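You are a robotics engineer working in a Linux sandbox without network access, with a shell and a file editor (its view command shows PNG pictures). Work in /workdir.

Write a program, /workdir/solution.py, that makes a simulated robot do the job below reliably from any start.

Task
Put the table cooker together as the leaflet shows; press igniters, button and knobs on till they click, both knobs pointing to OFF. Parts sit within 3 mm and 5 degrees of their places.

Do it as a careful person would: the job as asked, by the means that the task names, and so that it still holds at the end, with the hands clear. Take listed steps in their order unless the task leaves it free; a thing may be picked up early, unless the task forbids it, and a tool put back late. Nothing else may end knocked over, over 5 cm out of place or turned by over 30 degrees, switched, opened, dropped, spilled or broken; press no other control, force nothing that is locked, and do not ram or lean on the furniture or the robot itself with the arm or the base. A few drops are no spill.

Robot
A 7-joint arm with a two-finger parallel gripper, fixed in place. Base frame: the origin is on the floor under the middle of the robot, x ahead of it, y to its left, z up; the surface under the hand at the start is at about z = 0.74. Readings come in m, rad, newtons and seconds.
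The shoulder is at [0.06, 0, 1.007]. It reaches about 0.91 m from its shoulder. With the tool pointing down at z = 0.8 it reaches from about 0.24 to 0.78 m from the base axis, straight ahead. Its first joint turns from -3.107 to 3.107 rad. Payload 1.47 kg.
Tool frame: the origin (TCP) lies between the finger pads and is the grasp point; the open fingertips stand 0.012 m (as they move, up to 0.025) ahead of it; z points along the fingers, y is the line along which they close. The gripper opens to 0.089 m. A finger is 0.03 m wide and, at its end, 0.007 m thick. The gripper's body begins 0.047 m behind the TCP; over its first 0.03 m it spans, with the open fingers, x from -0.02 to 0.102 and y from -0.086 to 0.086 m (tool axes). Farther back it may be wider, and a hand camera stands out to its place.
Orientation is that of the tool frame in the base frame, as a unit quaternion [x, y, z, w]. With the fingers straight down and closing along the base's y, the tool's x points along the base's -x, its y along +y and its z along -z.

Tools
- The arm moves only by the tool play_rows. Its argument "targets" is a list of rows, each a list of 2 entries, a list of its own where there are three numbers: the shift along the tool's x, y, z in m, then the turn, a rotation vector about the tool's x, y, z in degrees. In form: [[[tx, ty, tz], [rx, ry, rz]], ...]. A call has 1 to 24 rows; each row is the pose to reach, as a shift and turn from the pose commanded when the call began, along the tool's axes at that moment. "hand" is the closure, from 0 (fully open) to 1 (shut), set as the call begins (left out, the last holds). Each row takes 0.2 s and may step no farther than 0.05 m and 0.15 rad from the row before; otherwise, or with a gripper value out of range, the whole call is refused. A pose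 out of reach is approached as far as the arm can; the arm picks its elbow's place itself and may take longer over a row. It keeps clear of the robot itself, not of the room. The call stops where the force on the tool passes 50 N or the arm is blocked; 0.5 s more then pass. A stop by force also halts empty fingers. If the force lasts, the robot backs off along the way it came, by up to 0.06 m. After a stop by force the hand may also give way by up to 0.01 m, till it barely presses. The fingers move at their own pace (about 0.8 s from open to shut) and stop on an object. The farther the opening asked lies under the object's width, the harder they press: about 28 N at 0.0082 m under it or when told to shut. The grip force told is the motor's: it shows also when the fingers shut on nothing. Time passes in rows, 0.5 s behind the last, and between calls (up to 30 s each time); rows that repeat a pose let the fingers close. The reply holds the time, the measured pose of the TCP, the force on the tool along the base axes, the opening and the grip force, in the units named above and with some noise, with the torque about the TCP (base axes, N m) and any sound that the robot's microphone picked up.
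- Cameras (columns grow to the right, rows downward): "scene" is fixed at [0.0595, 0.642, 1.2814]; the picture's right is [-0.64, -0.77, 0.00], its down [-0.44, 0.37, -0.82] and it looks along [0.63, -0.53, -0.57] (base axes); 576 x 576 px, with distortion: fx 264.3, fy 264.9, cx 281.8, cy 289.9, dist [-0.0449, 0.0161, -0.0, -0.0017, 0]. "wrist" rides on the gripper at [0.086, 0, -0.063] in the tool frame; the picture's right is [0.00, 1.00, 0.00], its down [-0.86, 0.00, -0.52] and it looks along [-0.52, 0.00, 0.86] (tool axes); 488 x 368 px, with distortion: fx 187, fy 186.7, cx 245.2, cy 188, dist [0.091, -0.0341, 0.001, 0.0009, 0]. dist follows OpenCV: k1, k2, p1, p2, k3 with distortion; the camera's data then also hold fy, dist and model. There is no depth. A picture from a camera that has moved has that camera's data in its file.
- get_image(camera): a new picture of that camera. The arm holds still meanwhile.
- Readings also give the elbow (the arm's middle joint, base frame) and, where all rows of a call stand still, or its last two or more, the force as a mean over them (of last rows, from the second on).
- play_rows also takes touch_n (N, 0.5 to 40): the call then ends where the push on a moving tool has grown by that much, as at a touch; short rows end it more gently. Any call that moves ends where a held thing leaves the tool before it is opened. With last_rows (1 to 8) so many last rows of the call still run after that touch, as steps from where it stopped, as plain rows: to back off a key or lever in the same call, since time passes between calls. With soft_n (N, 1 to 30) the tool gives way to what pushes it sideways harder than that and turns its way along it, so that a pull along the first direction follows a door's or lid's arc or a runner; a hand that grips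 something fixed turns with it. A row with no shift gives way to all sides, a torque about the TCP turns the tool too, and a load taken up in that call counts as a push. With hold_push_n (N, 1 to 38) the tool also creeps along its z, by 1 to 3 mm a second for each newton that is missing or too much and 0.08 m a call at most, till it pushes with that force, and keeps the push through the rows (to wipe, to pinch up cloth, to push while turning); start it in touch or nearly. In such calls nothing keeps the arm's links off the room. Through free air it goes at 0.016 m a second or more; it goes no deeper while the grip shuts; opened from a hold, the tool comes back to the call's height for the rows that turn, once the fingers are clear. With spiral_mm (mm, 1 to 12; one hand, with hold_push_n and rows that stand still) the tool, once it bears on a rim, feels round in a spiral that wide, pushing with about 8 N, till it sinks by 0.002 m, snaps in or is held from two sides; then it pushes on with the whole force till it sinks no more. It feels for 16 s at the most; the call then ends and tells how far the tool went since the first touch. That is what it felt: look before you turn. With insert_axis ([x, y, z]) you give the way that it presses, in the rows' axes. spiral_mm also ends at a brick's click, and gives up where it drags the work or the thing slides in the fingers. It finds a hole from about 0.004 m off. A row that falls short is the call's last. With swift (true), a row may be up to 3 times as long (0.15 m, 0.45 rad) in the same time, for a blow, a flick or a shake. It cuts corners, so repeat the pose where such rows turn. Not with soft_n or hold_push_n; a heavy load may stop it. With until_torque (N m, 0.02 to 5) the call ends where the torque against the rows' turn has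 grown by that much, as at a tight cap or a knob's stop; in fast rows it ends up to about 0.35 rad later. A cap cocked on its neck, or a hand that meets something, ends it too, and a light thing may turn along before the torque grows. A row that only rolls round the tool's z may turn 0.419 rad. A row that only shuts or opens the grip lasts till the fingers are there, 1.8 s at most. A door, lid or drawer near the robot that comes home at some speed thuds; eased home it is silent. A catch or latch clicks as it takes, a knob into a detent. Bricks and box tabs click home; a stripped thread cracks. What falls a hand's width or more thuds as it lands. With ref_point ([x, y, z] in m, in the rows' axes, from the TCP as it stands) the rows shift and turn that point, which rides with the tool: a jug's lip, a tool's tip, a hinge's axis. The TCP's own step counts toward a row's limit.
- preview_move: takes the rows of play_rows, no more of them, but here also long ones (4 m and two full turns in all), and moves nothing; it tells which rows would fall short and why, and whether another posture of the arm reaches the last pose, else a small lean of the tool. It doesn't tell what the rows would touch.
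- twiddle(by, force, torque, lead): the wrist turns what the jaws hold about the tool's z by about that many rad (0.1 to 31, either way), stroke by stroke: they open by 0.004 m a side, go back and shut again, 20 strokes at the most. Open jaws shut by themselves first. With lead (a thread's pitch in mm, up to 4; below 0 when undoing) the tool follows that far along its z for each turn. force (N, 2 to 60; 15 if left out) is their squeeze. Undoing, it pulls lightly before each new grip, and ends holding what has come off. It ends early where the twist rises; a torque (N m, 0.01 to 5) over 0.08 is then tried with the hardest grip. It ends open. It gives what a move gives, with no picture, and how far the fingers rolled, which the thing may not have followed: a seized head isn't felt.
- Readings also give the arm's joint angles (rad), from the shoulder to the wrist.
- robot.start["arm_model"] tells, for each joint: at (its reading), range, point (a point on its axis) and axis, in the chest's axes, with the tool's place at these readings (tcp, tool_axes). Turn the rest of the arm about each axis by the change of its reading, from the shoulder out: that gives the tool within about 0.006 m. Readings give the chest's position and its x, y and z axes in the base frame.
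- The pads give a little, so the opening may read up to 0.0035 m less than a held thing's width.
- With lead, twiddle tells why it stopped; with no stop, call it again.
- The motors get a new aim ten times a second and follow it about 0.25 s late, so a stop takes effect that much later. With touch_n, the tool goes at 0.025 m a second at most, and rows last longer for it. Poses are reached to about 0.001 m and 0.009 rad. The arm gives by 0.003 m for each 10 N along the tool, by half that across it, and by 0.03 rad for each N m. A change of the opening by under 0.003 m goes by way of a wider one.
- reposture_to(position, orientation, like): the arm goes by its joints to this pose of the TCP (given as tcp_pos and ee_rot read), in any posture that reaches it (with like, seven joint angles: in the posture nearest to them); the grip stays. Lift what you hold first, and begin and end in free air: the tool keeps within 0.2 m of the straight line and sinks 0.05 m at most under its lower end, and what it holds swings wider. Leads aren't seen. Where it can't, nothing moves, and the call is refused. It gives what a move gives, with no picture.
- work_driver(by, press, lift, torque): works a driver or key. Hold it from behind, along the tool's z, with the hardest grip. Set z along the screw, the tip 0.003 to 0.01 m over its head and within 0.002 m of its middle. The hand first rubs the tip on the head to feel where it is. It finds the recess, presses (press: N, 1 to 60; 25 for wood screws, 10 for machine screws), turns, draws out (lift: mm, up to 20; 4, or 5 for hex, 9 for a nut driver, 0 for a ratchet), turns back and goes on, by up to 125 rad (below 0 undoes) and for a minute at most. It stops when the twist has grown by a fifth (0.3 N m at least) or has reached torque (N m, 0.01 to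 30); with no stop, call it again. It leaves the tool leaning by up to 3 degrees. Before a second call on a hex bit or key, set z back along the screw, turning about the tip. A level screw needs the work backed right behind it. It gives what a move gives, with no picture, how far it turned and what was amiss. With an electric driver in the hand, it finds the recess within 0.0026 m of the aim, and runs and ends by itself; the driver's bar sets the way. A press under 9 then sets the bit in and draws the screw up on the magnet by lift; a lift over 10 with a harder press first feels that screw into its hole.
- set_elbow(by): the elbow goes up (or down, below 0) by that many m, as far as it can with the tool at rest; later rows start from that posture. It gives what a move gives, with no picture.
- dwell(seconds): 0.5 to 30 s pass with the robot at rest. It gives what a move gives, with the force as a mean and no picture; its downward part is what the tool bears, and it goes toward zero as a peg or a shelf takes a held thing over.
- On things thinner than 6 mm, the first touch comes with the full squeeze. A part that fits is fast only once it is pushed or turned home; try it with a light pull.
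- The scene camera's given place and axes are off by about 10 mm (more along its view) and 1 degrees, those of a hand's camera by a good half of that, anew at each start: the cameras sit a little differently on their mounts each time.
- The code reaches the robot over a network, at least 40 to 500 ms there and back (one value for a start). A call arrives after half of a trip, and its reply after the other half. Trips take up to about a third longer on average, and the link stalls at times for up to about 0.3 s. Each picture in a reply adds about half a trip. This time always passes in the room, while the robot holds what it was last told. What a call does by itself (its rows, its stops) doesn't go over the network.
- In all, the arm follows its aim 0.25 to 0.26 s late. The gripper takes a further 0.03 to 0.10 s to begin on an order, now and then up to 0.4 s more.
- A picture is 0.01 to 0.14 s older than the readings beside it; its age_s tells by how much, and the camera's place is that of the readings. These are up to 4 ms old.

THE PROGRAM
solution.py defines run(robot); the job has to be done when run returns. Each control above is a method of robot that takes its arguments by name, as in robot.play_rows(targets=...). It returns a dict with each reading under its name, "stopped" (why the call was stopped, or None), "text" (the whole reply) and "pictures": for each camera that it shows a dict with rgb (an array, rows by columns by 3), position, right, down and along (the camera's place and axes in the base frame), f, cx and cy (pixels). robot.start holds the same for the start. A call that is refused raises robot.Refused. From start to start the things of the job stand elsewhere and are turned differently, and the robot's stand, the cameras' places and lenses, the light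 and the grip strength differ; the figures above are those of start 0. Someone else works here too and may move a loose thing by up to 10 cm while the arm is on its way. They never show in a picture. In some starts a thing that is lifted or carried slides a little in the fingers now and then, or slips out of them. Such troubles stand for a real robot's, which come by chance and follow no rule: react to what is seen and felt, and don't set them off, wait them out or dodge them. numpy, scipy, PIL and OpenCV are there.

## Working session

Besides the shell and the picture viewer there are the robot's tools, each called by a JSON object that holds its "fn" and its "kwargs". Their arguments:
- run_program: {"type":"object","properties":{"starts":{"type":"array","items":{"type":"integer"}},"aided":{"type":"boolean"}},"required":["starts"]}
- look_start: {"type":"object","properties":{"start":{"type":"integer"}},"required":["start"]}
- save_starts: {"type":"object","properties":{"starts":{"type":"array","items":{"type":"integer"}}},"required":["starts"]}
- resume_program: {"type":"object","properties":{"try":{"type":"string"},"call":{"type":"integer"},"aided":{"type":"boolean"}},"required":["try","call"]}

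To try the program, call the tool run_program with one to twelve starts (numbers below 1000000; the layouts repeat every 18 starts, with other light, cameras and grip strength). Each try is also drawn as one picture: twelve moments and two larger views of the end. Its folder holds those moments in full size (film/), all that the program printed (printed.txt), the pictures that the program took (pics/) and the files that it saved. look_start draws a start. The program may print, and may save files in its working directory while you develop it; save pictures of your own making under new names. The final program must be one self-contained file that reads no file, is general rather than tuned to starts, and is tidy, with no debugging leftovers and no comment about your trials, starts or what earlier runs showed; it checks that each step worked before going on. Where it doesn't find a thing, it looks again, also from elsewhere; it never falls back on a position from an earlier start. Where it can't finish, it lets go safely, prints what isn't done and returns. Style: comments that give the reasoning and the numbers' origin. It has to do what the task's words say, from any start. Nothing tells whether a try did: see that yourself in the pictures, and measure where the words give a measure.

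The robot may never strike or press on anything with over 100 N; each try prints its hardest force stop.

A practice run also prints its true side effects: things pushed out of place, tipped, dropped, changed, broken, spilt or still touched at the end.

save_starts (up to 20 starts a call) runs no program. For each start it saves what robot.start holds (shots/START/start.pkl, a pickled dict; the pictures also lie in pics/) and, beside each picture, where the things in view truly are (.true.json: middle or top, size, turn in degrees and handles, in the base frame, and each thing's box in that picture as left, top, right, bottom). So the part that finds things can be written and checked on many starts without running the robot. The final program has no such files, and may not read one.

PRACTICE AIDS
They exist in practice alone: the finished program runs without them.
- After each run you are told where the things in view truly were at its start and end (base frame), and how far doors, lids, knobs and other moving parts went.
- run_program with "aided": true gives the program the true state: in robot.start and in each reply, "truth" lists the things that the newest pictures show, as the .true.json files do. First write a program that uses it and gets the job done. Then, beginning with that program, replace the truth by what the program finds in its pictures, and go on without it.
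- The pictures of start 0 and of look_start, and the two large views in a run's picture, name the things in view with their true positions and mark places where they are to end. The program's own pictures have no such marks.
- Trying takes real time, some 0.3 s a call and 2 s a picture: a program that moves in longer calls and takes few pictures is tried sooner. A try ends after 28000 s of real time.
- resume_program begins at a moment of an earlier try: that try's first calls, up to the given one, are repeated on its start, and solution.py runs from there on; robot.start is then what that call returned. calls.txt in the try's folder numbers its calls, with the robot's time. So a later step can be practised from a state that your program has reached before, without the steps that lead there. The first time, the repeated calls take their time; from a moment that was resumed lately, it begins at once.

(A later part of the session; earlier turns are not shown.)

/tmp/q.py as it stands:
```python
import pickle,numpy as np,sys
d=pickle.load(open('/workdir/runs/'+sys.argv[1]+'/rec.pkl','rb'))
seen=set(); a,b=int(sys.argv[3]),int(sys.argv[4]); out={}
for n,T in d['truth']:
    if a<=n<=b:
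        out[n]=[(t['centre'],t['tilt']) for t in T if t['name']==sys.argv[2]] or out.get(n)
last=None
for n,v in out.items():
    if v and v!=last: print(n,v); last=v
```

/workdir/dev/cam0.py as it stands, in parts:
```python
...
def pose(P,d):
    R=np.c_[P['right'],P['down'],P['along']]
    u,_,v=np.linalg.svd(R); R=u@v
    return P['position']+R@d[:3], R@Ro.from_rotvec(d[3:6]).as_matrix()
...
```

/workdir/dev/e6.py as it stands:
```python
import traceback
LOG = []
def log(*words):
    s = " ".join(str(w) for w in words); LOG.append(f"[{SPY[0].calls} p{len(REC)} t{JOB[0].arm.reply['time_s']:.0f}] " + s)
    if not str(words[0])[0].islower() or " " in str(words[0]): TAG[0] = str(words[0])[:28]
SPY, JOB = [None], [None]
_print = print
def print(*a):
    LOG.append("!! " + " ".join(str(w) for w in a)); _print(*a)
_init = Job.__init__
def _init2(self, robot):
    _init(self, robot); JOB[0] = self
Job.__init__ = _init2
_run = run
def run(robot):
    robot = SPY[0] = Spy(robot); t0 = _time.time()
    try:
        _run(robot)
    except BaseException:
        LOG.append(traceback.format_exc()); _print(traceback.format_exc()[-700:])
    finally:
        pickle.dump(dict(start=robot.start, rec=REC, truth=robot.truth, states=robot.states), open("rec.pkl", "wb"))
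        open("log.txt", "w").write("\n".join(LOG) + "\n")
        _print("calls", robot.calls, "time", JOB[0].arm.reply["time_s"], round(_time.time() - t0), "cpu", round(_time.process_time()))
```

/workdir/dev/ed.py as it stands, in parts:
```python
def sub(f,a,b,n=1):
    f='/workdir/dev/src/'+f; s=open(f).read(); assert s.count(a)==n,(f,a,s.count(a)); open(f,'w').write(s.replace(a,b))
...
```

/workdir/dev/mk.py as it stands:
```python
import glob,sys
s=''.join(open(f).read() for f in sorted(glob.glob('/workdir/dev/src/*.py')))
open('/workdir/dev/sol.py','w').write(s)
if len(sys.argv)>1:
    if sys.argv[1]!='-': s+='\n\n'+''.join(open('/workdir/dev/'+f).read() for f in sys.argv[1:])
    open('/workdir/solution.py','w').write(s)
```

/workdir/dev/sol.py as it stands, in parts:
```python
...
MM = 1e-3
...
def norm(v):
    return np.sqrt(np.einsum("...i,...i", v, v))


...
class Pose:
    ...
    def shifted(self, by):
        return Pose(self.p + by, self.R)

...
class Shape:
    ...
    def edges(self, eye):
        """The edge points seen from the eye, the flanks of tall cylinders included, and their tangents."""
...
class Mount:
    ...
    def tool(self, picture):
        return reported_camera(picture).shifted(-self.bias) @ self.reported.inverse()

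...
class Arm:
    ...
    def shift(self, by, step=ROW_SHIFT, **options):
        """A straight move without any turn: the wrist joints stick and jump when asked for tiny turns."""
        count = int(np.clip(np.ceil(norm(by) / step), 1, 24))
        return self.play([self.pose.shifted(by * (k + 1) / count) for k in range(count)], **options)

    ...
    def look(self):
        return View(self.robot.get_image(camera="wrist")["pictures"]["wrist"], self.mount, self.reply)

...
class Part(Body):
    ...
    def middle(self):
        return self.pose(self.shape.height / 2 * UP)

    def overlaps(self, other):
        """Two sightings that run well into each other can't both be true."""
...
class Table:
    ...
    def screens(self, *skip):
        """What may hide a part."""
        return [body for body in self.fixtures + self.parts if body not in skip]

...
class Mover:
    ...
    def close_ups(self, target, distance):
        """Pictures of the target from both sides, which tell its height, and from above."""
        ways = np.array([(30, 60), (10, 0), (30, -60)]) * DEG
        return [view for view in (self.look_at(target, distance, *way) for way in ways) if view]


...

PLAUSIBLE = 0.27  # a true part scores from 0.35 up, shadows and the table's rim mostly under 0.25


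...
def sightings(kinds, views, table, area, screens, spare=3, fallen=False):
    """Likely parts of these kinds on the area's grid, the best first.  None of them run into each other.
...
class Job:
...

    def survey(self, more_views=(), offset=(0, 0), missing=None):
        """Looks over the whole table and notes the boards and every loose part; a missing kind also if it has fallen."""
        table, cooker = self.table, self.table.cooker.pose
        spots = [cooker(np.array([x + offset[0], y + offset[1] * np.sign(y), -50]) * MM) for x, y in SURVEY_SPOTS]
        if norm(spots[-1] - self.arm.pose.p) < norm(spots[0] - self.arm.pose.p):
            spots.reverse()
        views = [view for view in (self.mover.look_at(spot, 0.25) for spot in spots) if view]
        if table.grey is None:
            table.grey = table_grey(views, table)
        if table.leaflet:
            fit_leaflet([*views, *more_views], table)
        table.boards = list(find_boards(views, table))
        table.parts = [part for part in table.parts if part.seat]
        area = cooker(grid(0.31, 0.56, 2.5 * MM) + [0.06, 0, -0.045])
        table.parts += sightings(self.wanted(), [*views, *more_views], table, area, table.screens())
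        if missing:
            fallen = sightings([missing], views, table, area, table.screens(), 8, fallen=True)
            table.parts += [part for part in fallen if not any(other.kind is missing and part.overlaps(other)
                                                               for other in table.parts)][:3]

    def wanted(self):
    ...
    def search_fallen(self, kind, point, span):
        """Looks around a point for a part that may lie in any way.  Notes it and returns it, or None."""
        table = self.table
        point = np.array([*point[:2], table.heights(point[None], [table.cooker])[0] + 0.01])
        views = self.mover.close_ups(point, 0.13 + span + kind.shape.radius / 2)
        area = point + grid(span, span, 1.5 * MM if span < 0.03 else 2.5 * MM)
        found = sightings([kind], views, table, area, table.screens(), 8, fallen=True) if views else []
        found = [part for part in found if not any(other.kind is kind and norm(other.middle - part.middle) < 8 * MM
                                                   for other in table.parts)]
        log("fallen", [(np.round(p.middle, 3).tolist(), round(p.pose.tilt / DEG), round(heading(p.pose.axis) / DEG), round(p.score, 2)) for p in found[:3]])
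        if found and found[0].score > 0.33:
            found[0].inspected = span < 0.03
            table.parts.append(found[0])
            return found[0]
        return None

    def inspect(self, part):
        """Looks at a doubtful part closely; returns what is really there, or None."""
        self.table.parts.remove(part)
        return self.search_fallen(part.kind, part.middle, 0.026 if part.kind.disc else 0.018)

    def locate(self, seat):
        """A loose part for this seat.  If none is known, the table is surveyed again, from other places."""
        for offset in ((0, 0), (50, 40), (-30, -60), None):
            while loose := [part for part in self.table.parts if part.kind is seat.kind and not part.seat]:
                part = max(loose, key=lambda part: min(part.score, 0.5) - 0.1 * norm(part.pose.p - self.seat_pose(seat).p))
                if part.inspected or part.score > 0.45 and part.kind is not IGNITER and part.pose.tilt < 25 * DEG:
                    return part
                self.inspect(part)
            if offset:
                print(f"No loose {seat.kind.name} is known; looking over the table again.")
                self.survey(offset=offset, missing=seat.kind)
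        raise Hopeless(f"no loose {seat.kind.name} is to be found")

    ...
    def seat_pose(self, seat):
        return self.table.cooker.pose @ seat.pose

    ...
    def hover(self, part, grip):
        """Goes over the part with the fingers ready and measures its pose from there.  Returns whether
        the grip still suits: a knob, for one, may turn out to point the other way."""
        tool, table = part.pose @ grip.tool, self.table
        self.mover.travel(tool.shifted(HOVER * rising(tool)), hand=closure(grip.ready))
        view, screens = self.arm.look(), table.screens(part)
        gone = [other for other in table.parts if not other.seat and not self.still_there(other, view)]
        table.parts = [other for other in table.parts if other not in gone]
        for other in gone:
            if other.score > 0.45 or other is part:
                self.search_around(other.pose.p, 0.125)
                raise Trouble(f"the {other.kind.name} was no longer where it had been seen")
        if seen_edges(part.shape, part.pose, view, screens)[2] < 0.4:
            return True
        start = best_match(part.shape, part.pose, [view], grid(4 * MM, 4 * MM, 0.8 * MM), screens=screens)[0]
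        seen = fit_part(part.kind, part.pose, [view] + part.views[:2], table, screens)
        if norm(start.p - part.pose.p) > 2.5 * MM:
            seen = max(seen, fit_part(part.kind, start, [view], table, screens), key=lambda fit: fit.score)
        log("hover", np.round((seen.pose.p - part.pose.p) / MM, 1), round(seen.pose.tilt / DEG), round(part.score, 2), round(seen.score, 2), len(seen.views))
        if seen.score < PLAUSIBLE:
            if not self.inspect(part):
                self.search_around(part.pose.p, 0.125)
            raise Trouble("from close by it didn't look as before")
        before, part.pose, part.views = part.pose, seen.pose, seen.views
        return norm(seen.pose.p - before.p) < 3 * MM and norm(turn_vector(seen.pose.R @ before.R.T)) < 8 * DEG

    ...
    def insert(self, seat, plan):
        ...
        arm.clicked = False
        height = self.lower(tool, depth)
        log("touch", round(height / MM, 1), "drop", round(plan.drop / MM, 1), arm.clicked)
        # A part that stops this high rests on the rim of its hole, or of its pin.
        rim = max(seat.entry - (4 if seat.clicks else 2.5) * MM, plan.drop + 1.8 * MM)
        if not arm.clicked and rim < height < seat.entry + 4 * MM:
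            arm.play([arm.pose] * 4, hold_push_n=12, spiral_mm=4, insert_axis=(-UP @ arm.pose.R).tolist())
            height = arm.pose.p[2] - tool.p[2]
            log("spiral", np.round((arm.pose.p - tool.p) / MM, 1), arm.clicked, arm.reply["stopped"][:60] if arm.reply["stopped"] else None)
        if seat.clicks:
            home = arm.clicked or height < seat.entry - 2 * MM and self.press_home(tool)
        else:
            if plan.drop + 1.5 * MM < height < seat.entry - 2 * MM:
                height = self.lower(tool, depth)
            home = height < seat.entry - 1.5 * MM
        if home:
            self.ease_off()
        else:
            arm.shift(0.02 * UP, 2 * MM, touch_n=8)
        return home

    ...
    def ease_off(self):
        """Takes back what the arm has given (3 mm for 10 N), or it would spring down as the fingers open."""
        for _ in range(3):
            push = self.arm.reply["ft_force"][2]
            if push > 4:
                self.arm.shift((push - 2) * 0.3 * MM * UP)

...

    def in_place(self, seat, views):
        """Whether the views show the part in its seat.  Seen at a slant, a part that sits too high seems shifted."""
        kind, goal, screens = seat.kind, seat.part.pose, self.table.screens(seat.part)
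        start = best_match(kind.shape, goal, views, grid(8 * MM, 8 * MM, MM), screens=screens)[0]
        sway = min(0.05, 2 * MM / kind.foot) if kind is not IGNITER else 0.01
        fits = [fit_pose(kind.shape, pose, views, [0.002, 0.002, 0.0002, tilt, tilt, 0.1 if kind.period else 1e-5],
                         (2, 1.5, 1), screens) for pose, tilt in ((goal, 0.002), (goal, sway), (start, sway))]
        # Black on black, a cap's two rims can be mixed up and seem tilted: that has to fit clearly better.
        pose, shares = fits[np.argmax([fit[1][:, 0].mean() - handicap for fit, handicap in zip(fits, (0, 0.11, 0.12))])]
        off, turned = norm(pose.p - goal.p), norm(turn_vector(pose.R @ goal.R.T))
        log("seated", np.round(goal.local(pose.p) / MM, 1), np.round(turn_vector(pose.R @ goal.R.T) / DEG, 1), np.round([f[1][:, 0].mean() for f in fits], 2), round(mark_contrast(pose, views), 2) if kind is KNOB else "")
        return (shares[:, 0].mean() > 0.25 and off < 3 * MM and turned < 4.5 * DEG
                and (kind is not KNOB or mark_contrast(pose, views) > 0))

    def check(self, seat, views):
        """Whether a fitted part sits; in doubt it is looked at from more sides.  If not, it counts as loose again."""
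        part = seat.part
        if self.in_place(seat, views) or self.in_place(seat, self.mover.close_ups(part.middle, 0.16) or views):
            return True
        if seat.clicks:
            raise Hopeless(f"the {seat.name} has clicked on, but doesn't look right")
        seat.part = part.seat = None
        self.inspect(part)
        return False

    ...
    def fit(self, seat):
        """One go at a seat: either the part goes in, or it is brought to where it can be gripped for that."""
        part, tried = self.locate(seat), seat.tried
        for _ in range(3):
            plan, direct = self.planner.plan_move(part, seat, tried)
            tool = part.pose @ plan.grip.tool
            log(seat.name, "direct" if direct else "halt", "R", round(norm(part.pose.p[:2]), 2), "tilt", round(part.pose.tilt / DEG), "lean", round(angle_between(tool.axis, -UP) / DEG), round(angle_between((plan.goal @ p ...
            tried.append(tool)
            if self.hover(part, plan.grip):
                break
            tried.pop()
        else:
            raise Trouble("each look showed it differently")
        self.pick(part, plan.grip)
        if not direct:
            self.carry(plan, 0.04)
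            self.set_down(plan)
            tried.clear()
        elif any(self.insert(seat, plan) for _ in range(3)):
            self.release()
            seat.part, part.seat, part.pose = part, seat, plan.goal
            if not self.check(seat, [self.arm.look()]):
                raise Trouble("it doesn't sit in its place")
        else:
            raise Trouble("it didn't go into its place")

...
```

```bash
cd /workdir/runs; grep -n "pan support direct" 018_start61/log.txt | head -3; awk '/left pan support direct/{f=1} f' 018_start61/log.txt | head -64 | cut -c1-170; python3 /tmp/q.py 018_start61 "pan support" 120 190 | head -30
```

```text
130:[408 p88 t961] left pan support direct R 0.6 tilt 5 lean 5 0 roll -0.4 0.3 [0.319 0.487 0.792]
144:[436 p96 t1046] left pan support direct R 0.58 tilt 0 lean 0 0 roll 0.5 0.3 [0.319 0.487 0.792]
158:[469 p104 t1125] left pan support direct R 0.52 tilt 5 lean 5 0 roll 0.1 0.3 [0.319 0.487 0.792]
[408 p88 t961] left pan support direct R 0.6 tilt 5 lean 5 0 roll -0.4 0.3 [0.319 0.487 0.792]
[410 p89 t968] hover [0.3 0.  0.4] 5 0.63 0.63 3
[417 p89 t980] grip 6.0 5.6 [-0.3 -0.2 -0.3] [0.2, 0.4, 0.4]
[422 p90 t991] DROP left pan support [-32.  27.   0.] [([0.289, 0.521, 0.827], 18), ([0.581, 0.053, 0.769], 0)]
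!! left pan support: dropped on purpose
[422 p90 t991] lost at [0.285 0.516 0.832] 0.022
[429 p93 t1005] fallen [([0.29, 0.52, 0.828], 11, 139, np.float64(0.31))]
[436 p96 t1046] cooker [ 0.1 -0.1  0. ] [[0.73 0.56]]
[436 p96 t1046] review left drip ring 3
[436 p96 t1046] seated [0.6 0.1 0.1] [ 0.  0. -0.] [0.52 0.54 0.52] 
[436 p96 t1046] review large burner body 0
[436 p96 t1046] review large flame crown 0
[436 p96 t1046] review large flame cap 3
[436 p96 t1046] seated [ 0.6 -0.8  0.1] [ 0.  0. -0.] [0.46 0.47 0.46] 
[436 p96 t1046] left pan support direct R 0.58 tilt 0 lean 0 0 roll 0.5 0.3 [0.319 0.487 0.792]
[438 p97 t1055] hover [-0. -0.  0.] 0 0.67 0.66 3
[447 p97 t1069] grip 6.1 5.6 [0.3 0.1 0.4] [0.6, -0.9, -0.4]
[451 p98 t1078] in hand [0.16 0.12] [-0.3 -0.4 -0. ] [ 0.  -0.6  0.2] 1.0
!! left pan support: it is not to be made out in the fingers
[454 p98 t1093] set down 2.5 0.0
[463 p101 t1110] cooker [ 0.3 -0.2  0. ] [[0.75 0.58]]
[463 p101 t1110] review left drip ring 3
[463 p101 t1110] seated [0.5 0.3 0.1] [-0.  0. -0.] [0.57 0.56 0.55] 
[463 p101 t1110] review large burner body 0
[463 p101 t1110] review large flame crown 0
[463 p101 t1110] review large flame cap 3
[463 p101 t1110] seated [ 0.5 -1.   0.1] [ 0.  0. -0.] [0.55 0.58 0.54] 
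[469 p104 t1125] fallen [([0.522, 0.036, 0.765], 5, -135, np.float64(0.71))]
[469 p104 t1125] left pan support direct R 0.52 tilt 5 lean 5 0 roll 0.1 0.3 [0.319 0.487 0.792]
[471 p105 t1143] hover [-0.  0.  0.] 5 0.71 0.68 3
[477 p105 t1153] grip 6.2 5.6 [-0.1 -0.   0.2] [0.2, -0.2, -1.1]
[481 p106 t1162] in hand [0.16 0.02] [-0.5 -0.2 -0.1] [-0.4  0.7 -0.8] 1.2
!! left pan support: it is not to be made out in the fingers
[484 p106 t1176] set down 2.6 0.0
[493 p109 t1193] cooker [ 0.2 -0.2  0. ] [[0.81 0.59]]
[493 p109 t1193] review left drip ring 3
[493 p109 t1193] seated [0.6 0.1 0.1] [-0.  0. -0.] [0.61 0.61 0.6 ] 
[493 p109 t1193] review large burner body 0
[493 p109 t1193] review large flame crown 0
[493 p109 t1193] review large flame cap 3
[493 p109 t1193] seated [ 0.4 -0.9  0.1] [-0.  0. -0.] [0.57 0.54 0.53] 
[499 p112 t1207] fallen [([0.496, 0.094, 0.769], 0, -24, np.float64(0.71))]
[499 p112 t1207] left pan support direct R 0.5 tilt 0 lean 0 0 roll 1.4 0.3 [0.319 0.487 0.792]
[501 p113 t1223] hover [-0.  0. -0.] 0 0.71 0.68 3
[509 p113 t1235] grip 5.6 5.6 [-0.  -0.2 -0.2] [0.6, 0.3, -0.6]
[513 p114 t1245] in hand [0.65 0.48] [0.1 0.1 0. ] [ 0.5 -0.1 -0. ] 0.4
[513 p114 t1245] cooker [-0.2 -0.5  0. ] [[0.73 0.43]]
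[518 p114 t1252] over [-0.1 -1.2 -0.1] [-0.2  0.2 -0.5]
[519 p114 t1254] touch 10.1 drop 0.0 False
[520 p114 t1261] spiral [5.9 1.9 4.1] False stopped in row 4: it sank and bears again, or is held from t
[525 p115 t1268] seated [-0.4  0.7 -0. ] [-0.  -0.  -0.2] [0.26 0.28 0.35] 
!! No loose pan support is known; looking over the table again.
[552 p127 t1344] fallen []
!! No loose pan support is known; looking over the table again.
!! No loose pan support is known; looking over the table again.
!! GAVE UP right pan support no loose pan support is to be found
[589 p145 t1472] left gas knob direct R 0.45 tilt 17 lean 17 0 roll -0.5 0.4 [0.245 0.414 0.799]
[591 p146 t1476] hover [ 0.4  0.4 -0.4] 19 0.53 0.53 3
[596 p146 t1485] grip 11.7 11.2 [ 0.1 -0.1 -0.2] [-0.8, 1.2, 2.8]
[600 p147 t1492] in hand [0.63 0.47] [-0.4  0.2  0.2] [ 0.4 -0.6 -0.5] 0.6
[600 p147 t1492] cooker [-0.   0.3  0. ] [[0.69 0.22]]
[605 p147 t1500] over [ 0.9 -0.2 -0.9] [ 0.  -0.1  0. ]
[606 p147 t1501] touch 8.9 drop 0.0 False
[607 p147 t1504] spiral [-0.2 -0.3  0.8] True stopped in row 4: it sank and bears again, or is held from t
120 [([0.223, 0.553, 0.8], 26), ([0.321, 0.488, 0.826], 9)]
124 [([0.22, 0.555, 0.794], 33), ([0.306, 0.494, 0.828], 7)]
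125 [([0.21, 0.549, 0.794], 33), ([0.307, 0.494, 0.828], 8)]
126 [([0.211, 0.549, 0.794], 33), ([0.308, 0.494, 0.828], 8)]
127 [([0.218, 0.568, 0.793], 30), ([0.305, 0.512, 0.826], 5)]
```

```bash
cd /workdir/dev; cp -r src src_bak6; cat ed.py; cat > /tmp/p1.py <<'E'
from ed import *
sub('i_job', '''    def survey(self, more_views=(), offset=(0, 0), missing=None):
        """Looks over the whole table and notes the boards and every loose part; a missing kind also if it has fallen."""
''', '''    def survey(self, more_views=(), offset=(0, 0), missing=None):
        """Looks over the whole table and notes the boards and every loose part.  A missing kind is also
        sought as if it had fallen; that finds much that isn't there, so each find gets a close look."""
''')
sub('i_job', '''        if missing:
            fallen = sightings([missing], views, table, area, table.screens(), 8, fallen=True)
            table.parts += [part for part in fallen if not any(other.kind is missing and part.overlaps(other)
                                                               for other in table.parts)][:3]
''', '''        if missing and not any(part.score > SURE for part in self.loose(missing)):
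            fallen = sightings([missing], views, table, area, table.screens(), 8, fallen=True)
            fallen = [part for part in fallen if not any(other.kind is missing and part.overlaps(other) for other in table.parts)]
            any(self.inspect(part) for part in fallen[:3])

    def loose(self, kind):
        return [part for part in self.table.parts if part.kind is kind and not part.seat]
''')
sub('i_job', '''        if found and found[0].score > 0.33:
            found[0].inspected = span < 0.03
''', '''        if found and (found[0].score > 0.33 or span > 0.03):
            found[0].inspected = span < 0.03
''')
sub('i_job', '''        self.table.parts.remove(part)
        return self.search_fallen(''', '''        self.table.parts = [other for other in self.table.parts if other is not part]
        return self.search_fallen(''')
sub('i_job', '''        for offset in ((0, 0), (50, 40), (-30, -60), None):
            while loose := [part for part in self.table.parts if part.kind is seat.kind and not part.seat]:
                part = max(loose, key=lambda part: min(part.score, 0.5) - 0.1 * norm(part.pose.p - self.seat_pose(seat).p))
                if part.inspected or part.score > 0.45 and''', '''        def merit(part):
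            on_cooker = part.middle[2] > self.table.z + 0.04  # there it is in the way
            return on_cooker + min(part.score, 0.5) - 0.1 * norm(part.pose.p - self.seat_pose(seat).p)

        for offset in ((0, 0), (50, 40), (-30, -60), None):
            while loose := self.loose(seat.kind):
                part = max(loose, key=merit)
                if part.inspected or part.score > SURE and''')
sub('i_job', 'if other.score > 0.45 or other is part', 'if other.score > SURE or other is part')
sub('g_parts', '''PLAUSIBLE = 0.27  # a true part scores from 0.35 up, shadows and the table's rim mostly under 0.25
''', '''PLAUSIBLE, SURE = 0.27, 0.45  # a true part scores from 0.35 up, shadows and the table's rim mostly under 0.25
''')
sub('i_job', '''    def in_place(self, seat, views):
        """Whether the views show the part in its seat.  Seen at a slant, a part that sits too high seems shifted."""
''', '''    def in_place(self, seat, views, least):
        """Whether the views show the part in its seat, with at least this share of its edges.  Seen at a
        slant, a part that sits too high seems shifted."""
''')
sub('i_job', 'return (shares[:, 0].mean() > 0.25 and', 'return (shares[:, 0].mean() > least and')
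sub('i_job', '''    def check(self, seat, views):
        """Whether a fitted part sits; in doubt it is looked at from more sides.  If not, it counts as loose again."""
        part = seat.part
        if self.in_place(seat, views) or self.in_place(seat, self.mover.close_ups(part.middle, 0.16) or views):
            return True
''', '''    def check(self, seat, views, least=0.25):
        """Whether a fitted part sits; in doubt it is looked at from more sides.  If not, it counts as loose again."""
        part = seat.part
        if (self.in_place(seat, views, least + 0.12)
                or self.in_place(seat, self.mover.close_ups(part.middle, 0.16) or views, least)):
            return True
''')
sub('i_job', '''            if not self.check(seat, [self.arm.look()]):
''', '''            # A part that lies open to view shows over half of its edges; jammed askew, a third still fit.
            if not self.check(seat, [self.arm.look()], 0.25 if seat.clicks else 0.36):
''')
sub('i_job', '''            log("spiral", np.round((arm.pose.p - tool.p) / MM, 1), arm.clicked, arm.reply["stopped"][:60] if arm.reply["stopped"] else None)
''', '''            log("spiral", np.round((arm.pose.p - tool.p) / MM, 1), arm.clicked, arm.reply["stopped"][:60] if arm.reply["stopped"] else None)
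            if height < rim and not seat.clicks:  # the spiral has pushed the loose parts to the end of their play
                self.ease_off()
                arm.shift((tool.p - arm.pose.p) * [1, 1, 0], MM, touch_n=4)
                log("centred", np.round((arm.pose.p - tool.p) / MM, 1))
''')
E
PYTHONPATH=. python3 /tmp/p1.py && python3 mk.py rec.py e6.py && python3 -c "import sol"; sed -n 1,60p src/b_models.py
```

```text
def sub(f,a,b,n=1):
    f='/workdir/dev/src/'+f; s=open(f).read(); assert s.count(a)==n,(f,a,s.count(a)); open(f,'w').write(s.replace(a,b))
def cut(f,a,b,new):
    f='/workdir/dev/src/'+f; s=open(f).read(); assert s.count(a)==1,(a,s.count(a)); i=s.index(a); j=s.index(b,i) if b else len(s); open(f,'w').write(s[:i]+new+s[j:])


# ------------------------------------------------------------------- models
# The cooker's frame lies in the middle of its top plate: x to the back, y to the left, z up.

TABLE_Z = 0.74          # given; the calibration measures it anew
COOKER_HEIGHT = 0.060
BOARD_HEIGHT = 0.008
WELL_X, WELL_Y = 22, 85
PIN_X = WELL_X - 28.5   # the igniter's pin stands in front of the jet
STEM_X = -82            # the stems of the knobs and of the button
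FLOOR = -14             # of the wells
FOOT_CIRCLE = 63.5      # the four holes that take a pan support's feet
QUARTERS = np.arange(4) * np.pi / 2
SIDES = (1, -1)


def cooker_shape():
    solids = [Box(-110, 110, -170, 170, -60, FLOOR), Box(110, 124, -136, -124, -45, -30),
              Box(-110, WELL_X - 48, -170, 170, FLOOR, 0), Box(WELL_X + 48, 110, -170, 170, FLOOR, 0),
              Box(-110, 110, -37, 37, FLOOR, 0), Tube(0, 3, 0, 8, (STEM_X, 0))]
    circles = []
    for side in SIDES:
        well = (WELL_X, side * WELL_Y)
        solids += [Box(-110, 110, side * (WELL_Y + 48), side * 170, FLOOR, 0), Tube(47.3, 70, FLOOR, 0, well),
                   Tube(0, 1.5, FLOOR, FLOOR + 9, (PIN_X, side * WELL_Y)),
                   Tube(0, 3, 0, 8, (STEM_X, side * WELL_Y)), Tube(0, 9 + 1.5 * side, FLOOR, 2, well)]
        circles.append((47.3, 0, *well))
        circles += [(4, 0, *(well + FOOT_CIRCLE * level(a)[:2])) for a in QUARTERS]
    rim = outline([(110, 170, 0), (-110, 170, 0), (-110, -170, 0), (110, -170, 0), (110, 170, 0)])
    return Shape(solids, circles, rim, gap=5)


COOKER = cooker_shape()

# The leaflet is a sheet of 420 x 300 mm that leans back by 30 degrees on a prop.  Its frame lies
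# in the middle of its lower edge, with x to the back.
LEAFLET_LEAN = turn([0, 30 * DEG, 0])


def leaflet_shape(half):
    """The sheet, its flat foot and the space of its prop."""
    solids = [Box(0, 4, -half, half, 0, 300, LEAFLET_LEAN), Box(0, 195, -210, 210, 0, 4),
              Box(0, 45, -165, 165, 0, 255, turn([0, 40 * DEG, 0])), Box(40, 195, -165, 165, 0, 60)]
    rim = outline([(0, 210, 0), (0, 210, 300), (0, -210, 300), (0, -210, 0), (0, 210, 0)], LEAFLET_LEAN)
    return Shape(solids, lines=rim, gap=8)


LEAFLET = leaflet_shape(210)
# The middles of its eleven red drawings, in mm along the sheet (to the left, upward).
DRAWINGS = [(s, h) for s in (148, 50, -50, -150) for h in (218, 130)] + [(148, 45), (25, 48), (-125, 46)]


def fingertip(width):
    """How far the fingertips stand ahead of the TCP: their 55 mm links swing from 12 mm to 25 mm."""
    return 0.012 + np.sqrt(0.055 ** 2 - (width / 2 - 0.009) ** 2) - 0.042


BOARD = Shape([Box(-175, 175, -130, 130, 0, 8)],
              lines=outline([(175, 130, 8), (-175, 130, 8), (-175, -130, 8), (175, -130, 8), (175, 130, 8)]), gap=8)Traceback (most recent call last):
  File "/tmp/p1.py", line 2, in <module>
    sub('i_job', '''    def survey(self, more_views=(), offset=(0, 0), missing=None):
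    ~~~^^^^^^^^^^^^^^^^^^^^^^^^^^^^^^^^^^^^^^^^^^^^^^^^^^^^^^^^^^^^^^^^^^^^^^^^^^^^^^
            """Looks over the whole table and notes the boards and every loose part; a missing kind also if it has fallen."""
            ^^^^^^^^^^^^^^^^^^^^^^^^^^^^^^^^^^^^^^^^^^^^^^^^^^^^^^^^^^^^^^^^^^^^^^^^^^^^^^^^^^^^^^^^^^^^^^^^^^^^^^^^^^^^^^^^^
    ...<2 lines>...
            sought as if it had fallen; that finds much that isn't there, so each find gets a close look."""
            ^^^^^^^^^^^^^^^^^^^^^^^^^^^^^^^^^^^^^^^^^^^^^^^^^^^^^^^^^^^^^^^^^^^^^^^^^^^^^^^^^^^^^^^^^^^^^^^^
    ''')
    ^^^^
  File "/workdir/dev/ed.py", line 2, in sub
    f='/workdir/dev/src/'+f; s=open(f).read(); assert s.count(a)==n,(f,a,s.count(a)); open(f,'w').write(s.replace(a,b))
                               ~~~~^^^
FileNotFoundError: [Errno 2] No such file or directory: '/workdir/dev/src/i_job'
```

```bash
cd /workdir/dev; sed -i "s/sub('i_job'/sub('i_job.py'/; s/sub('g_parts'/sub('g_parts.py'/" /tmp/p1.py; PYTHONPATH=. python3 /tmp/p1.py && python3 mk.py rec.py e6.py && python3 -c "import sol"; grep -c DROP ../solution.py
```

```text
2
```

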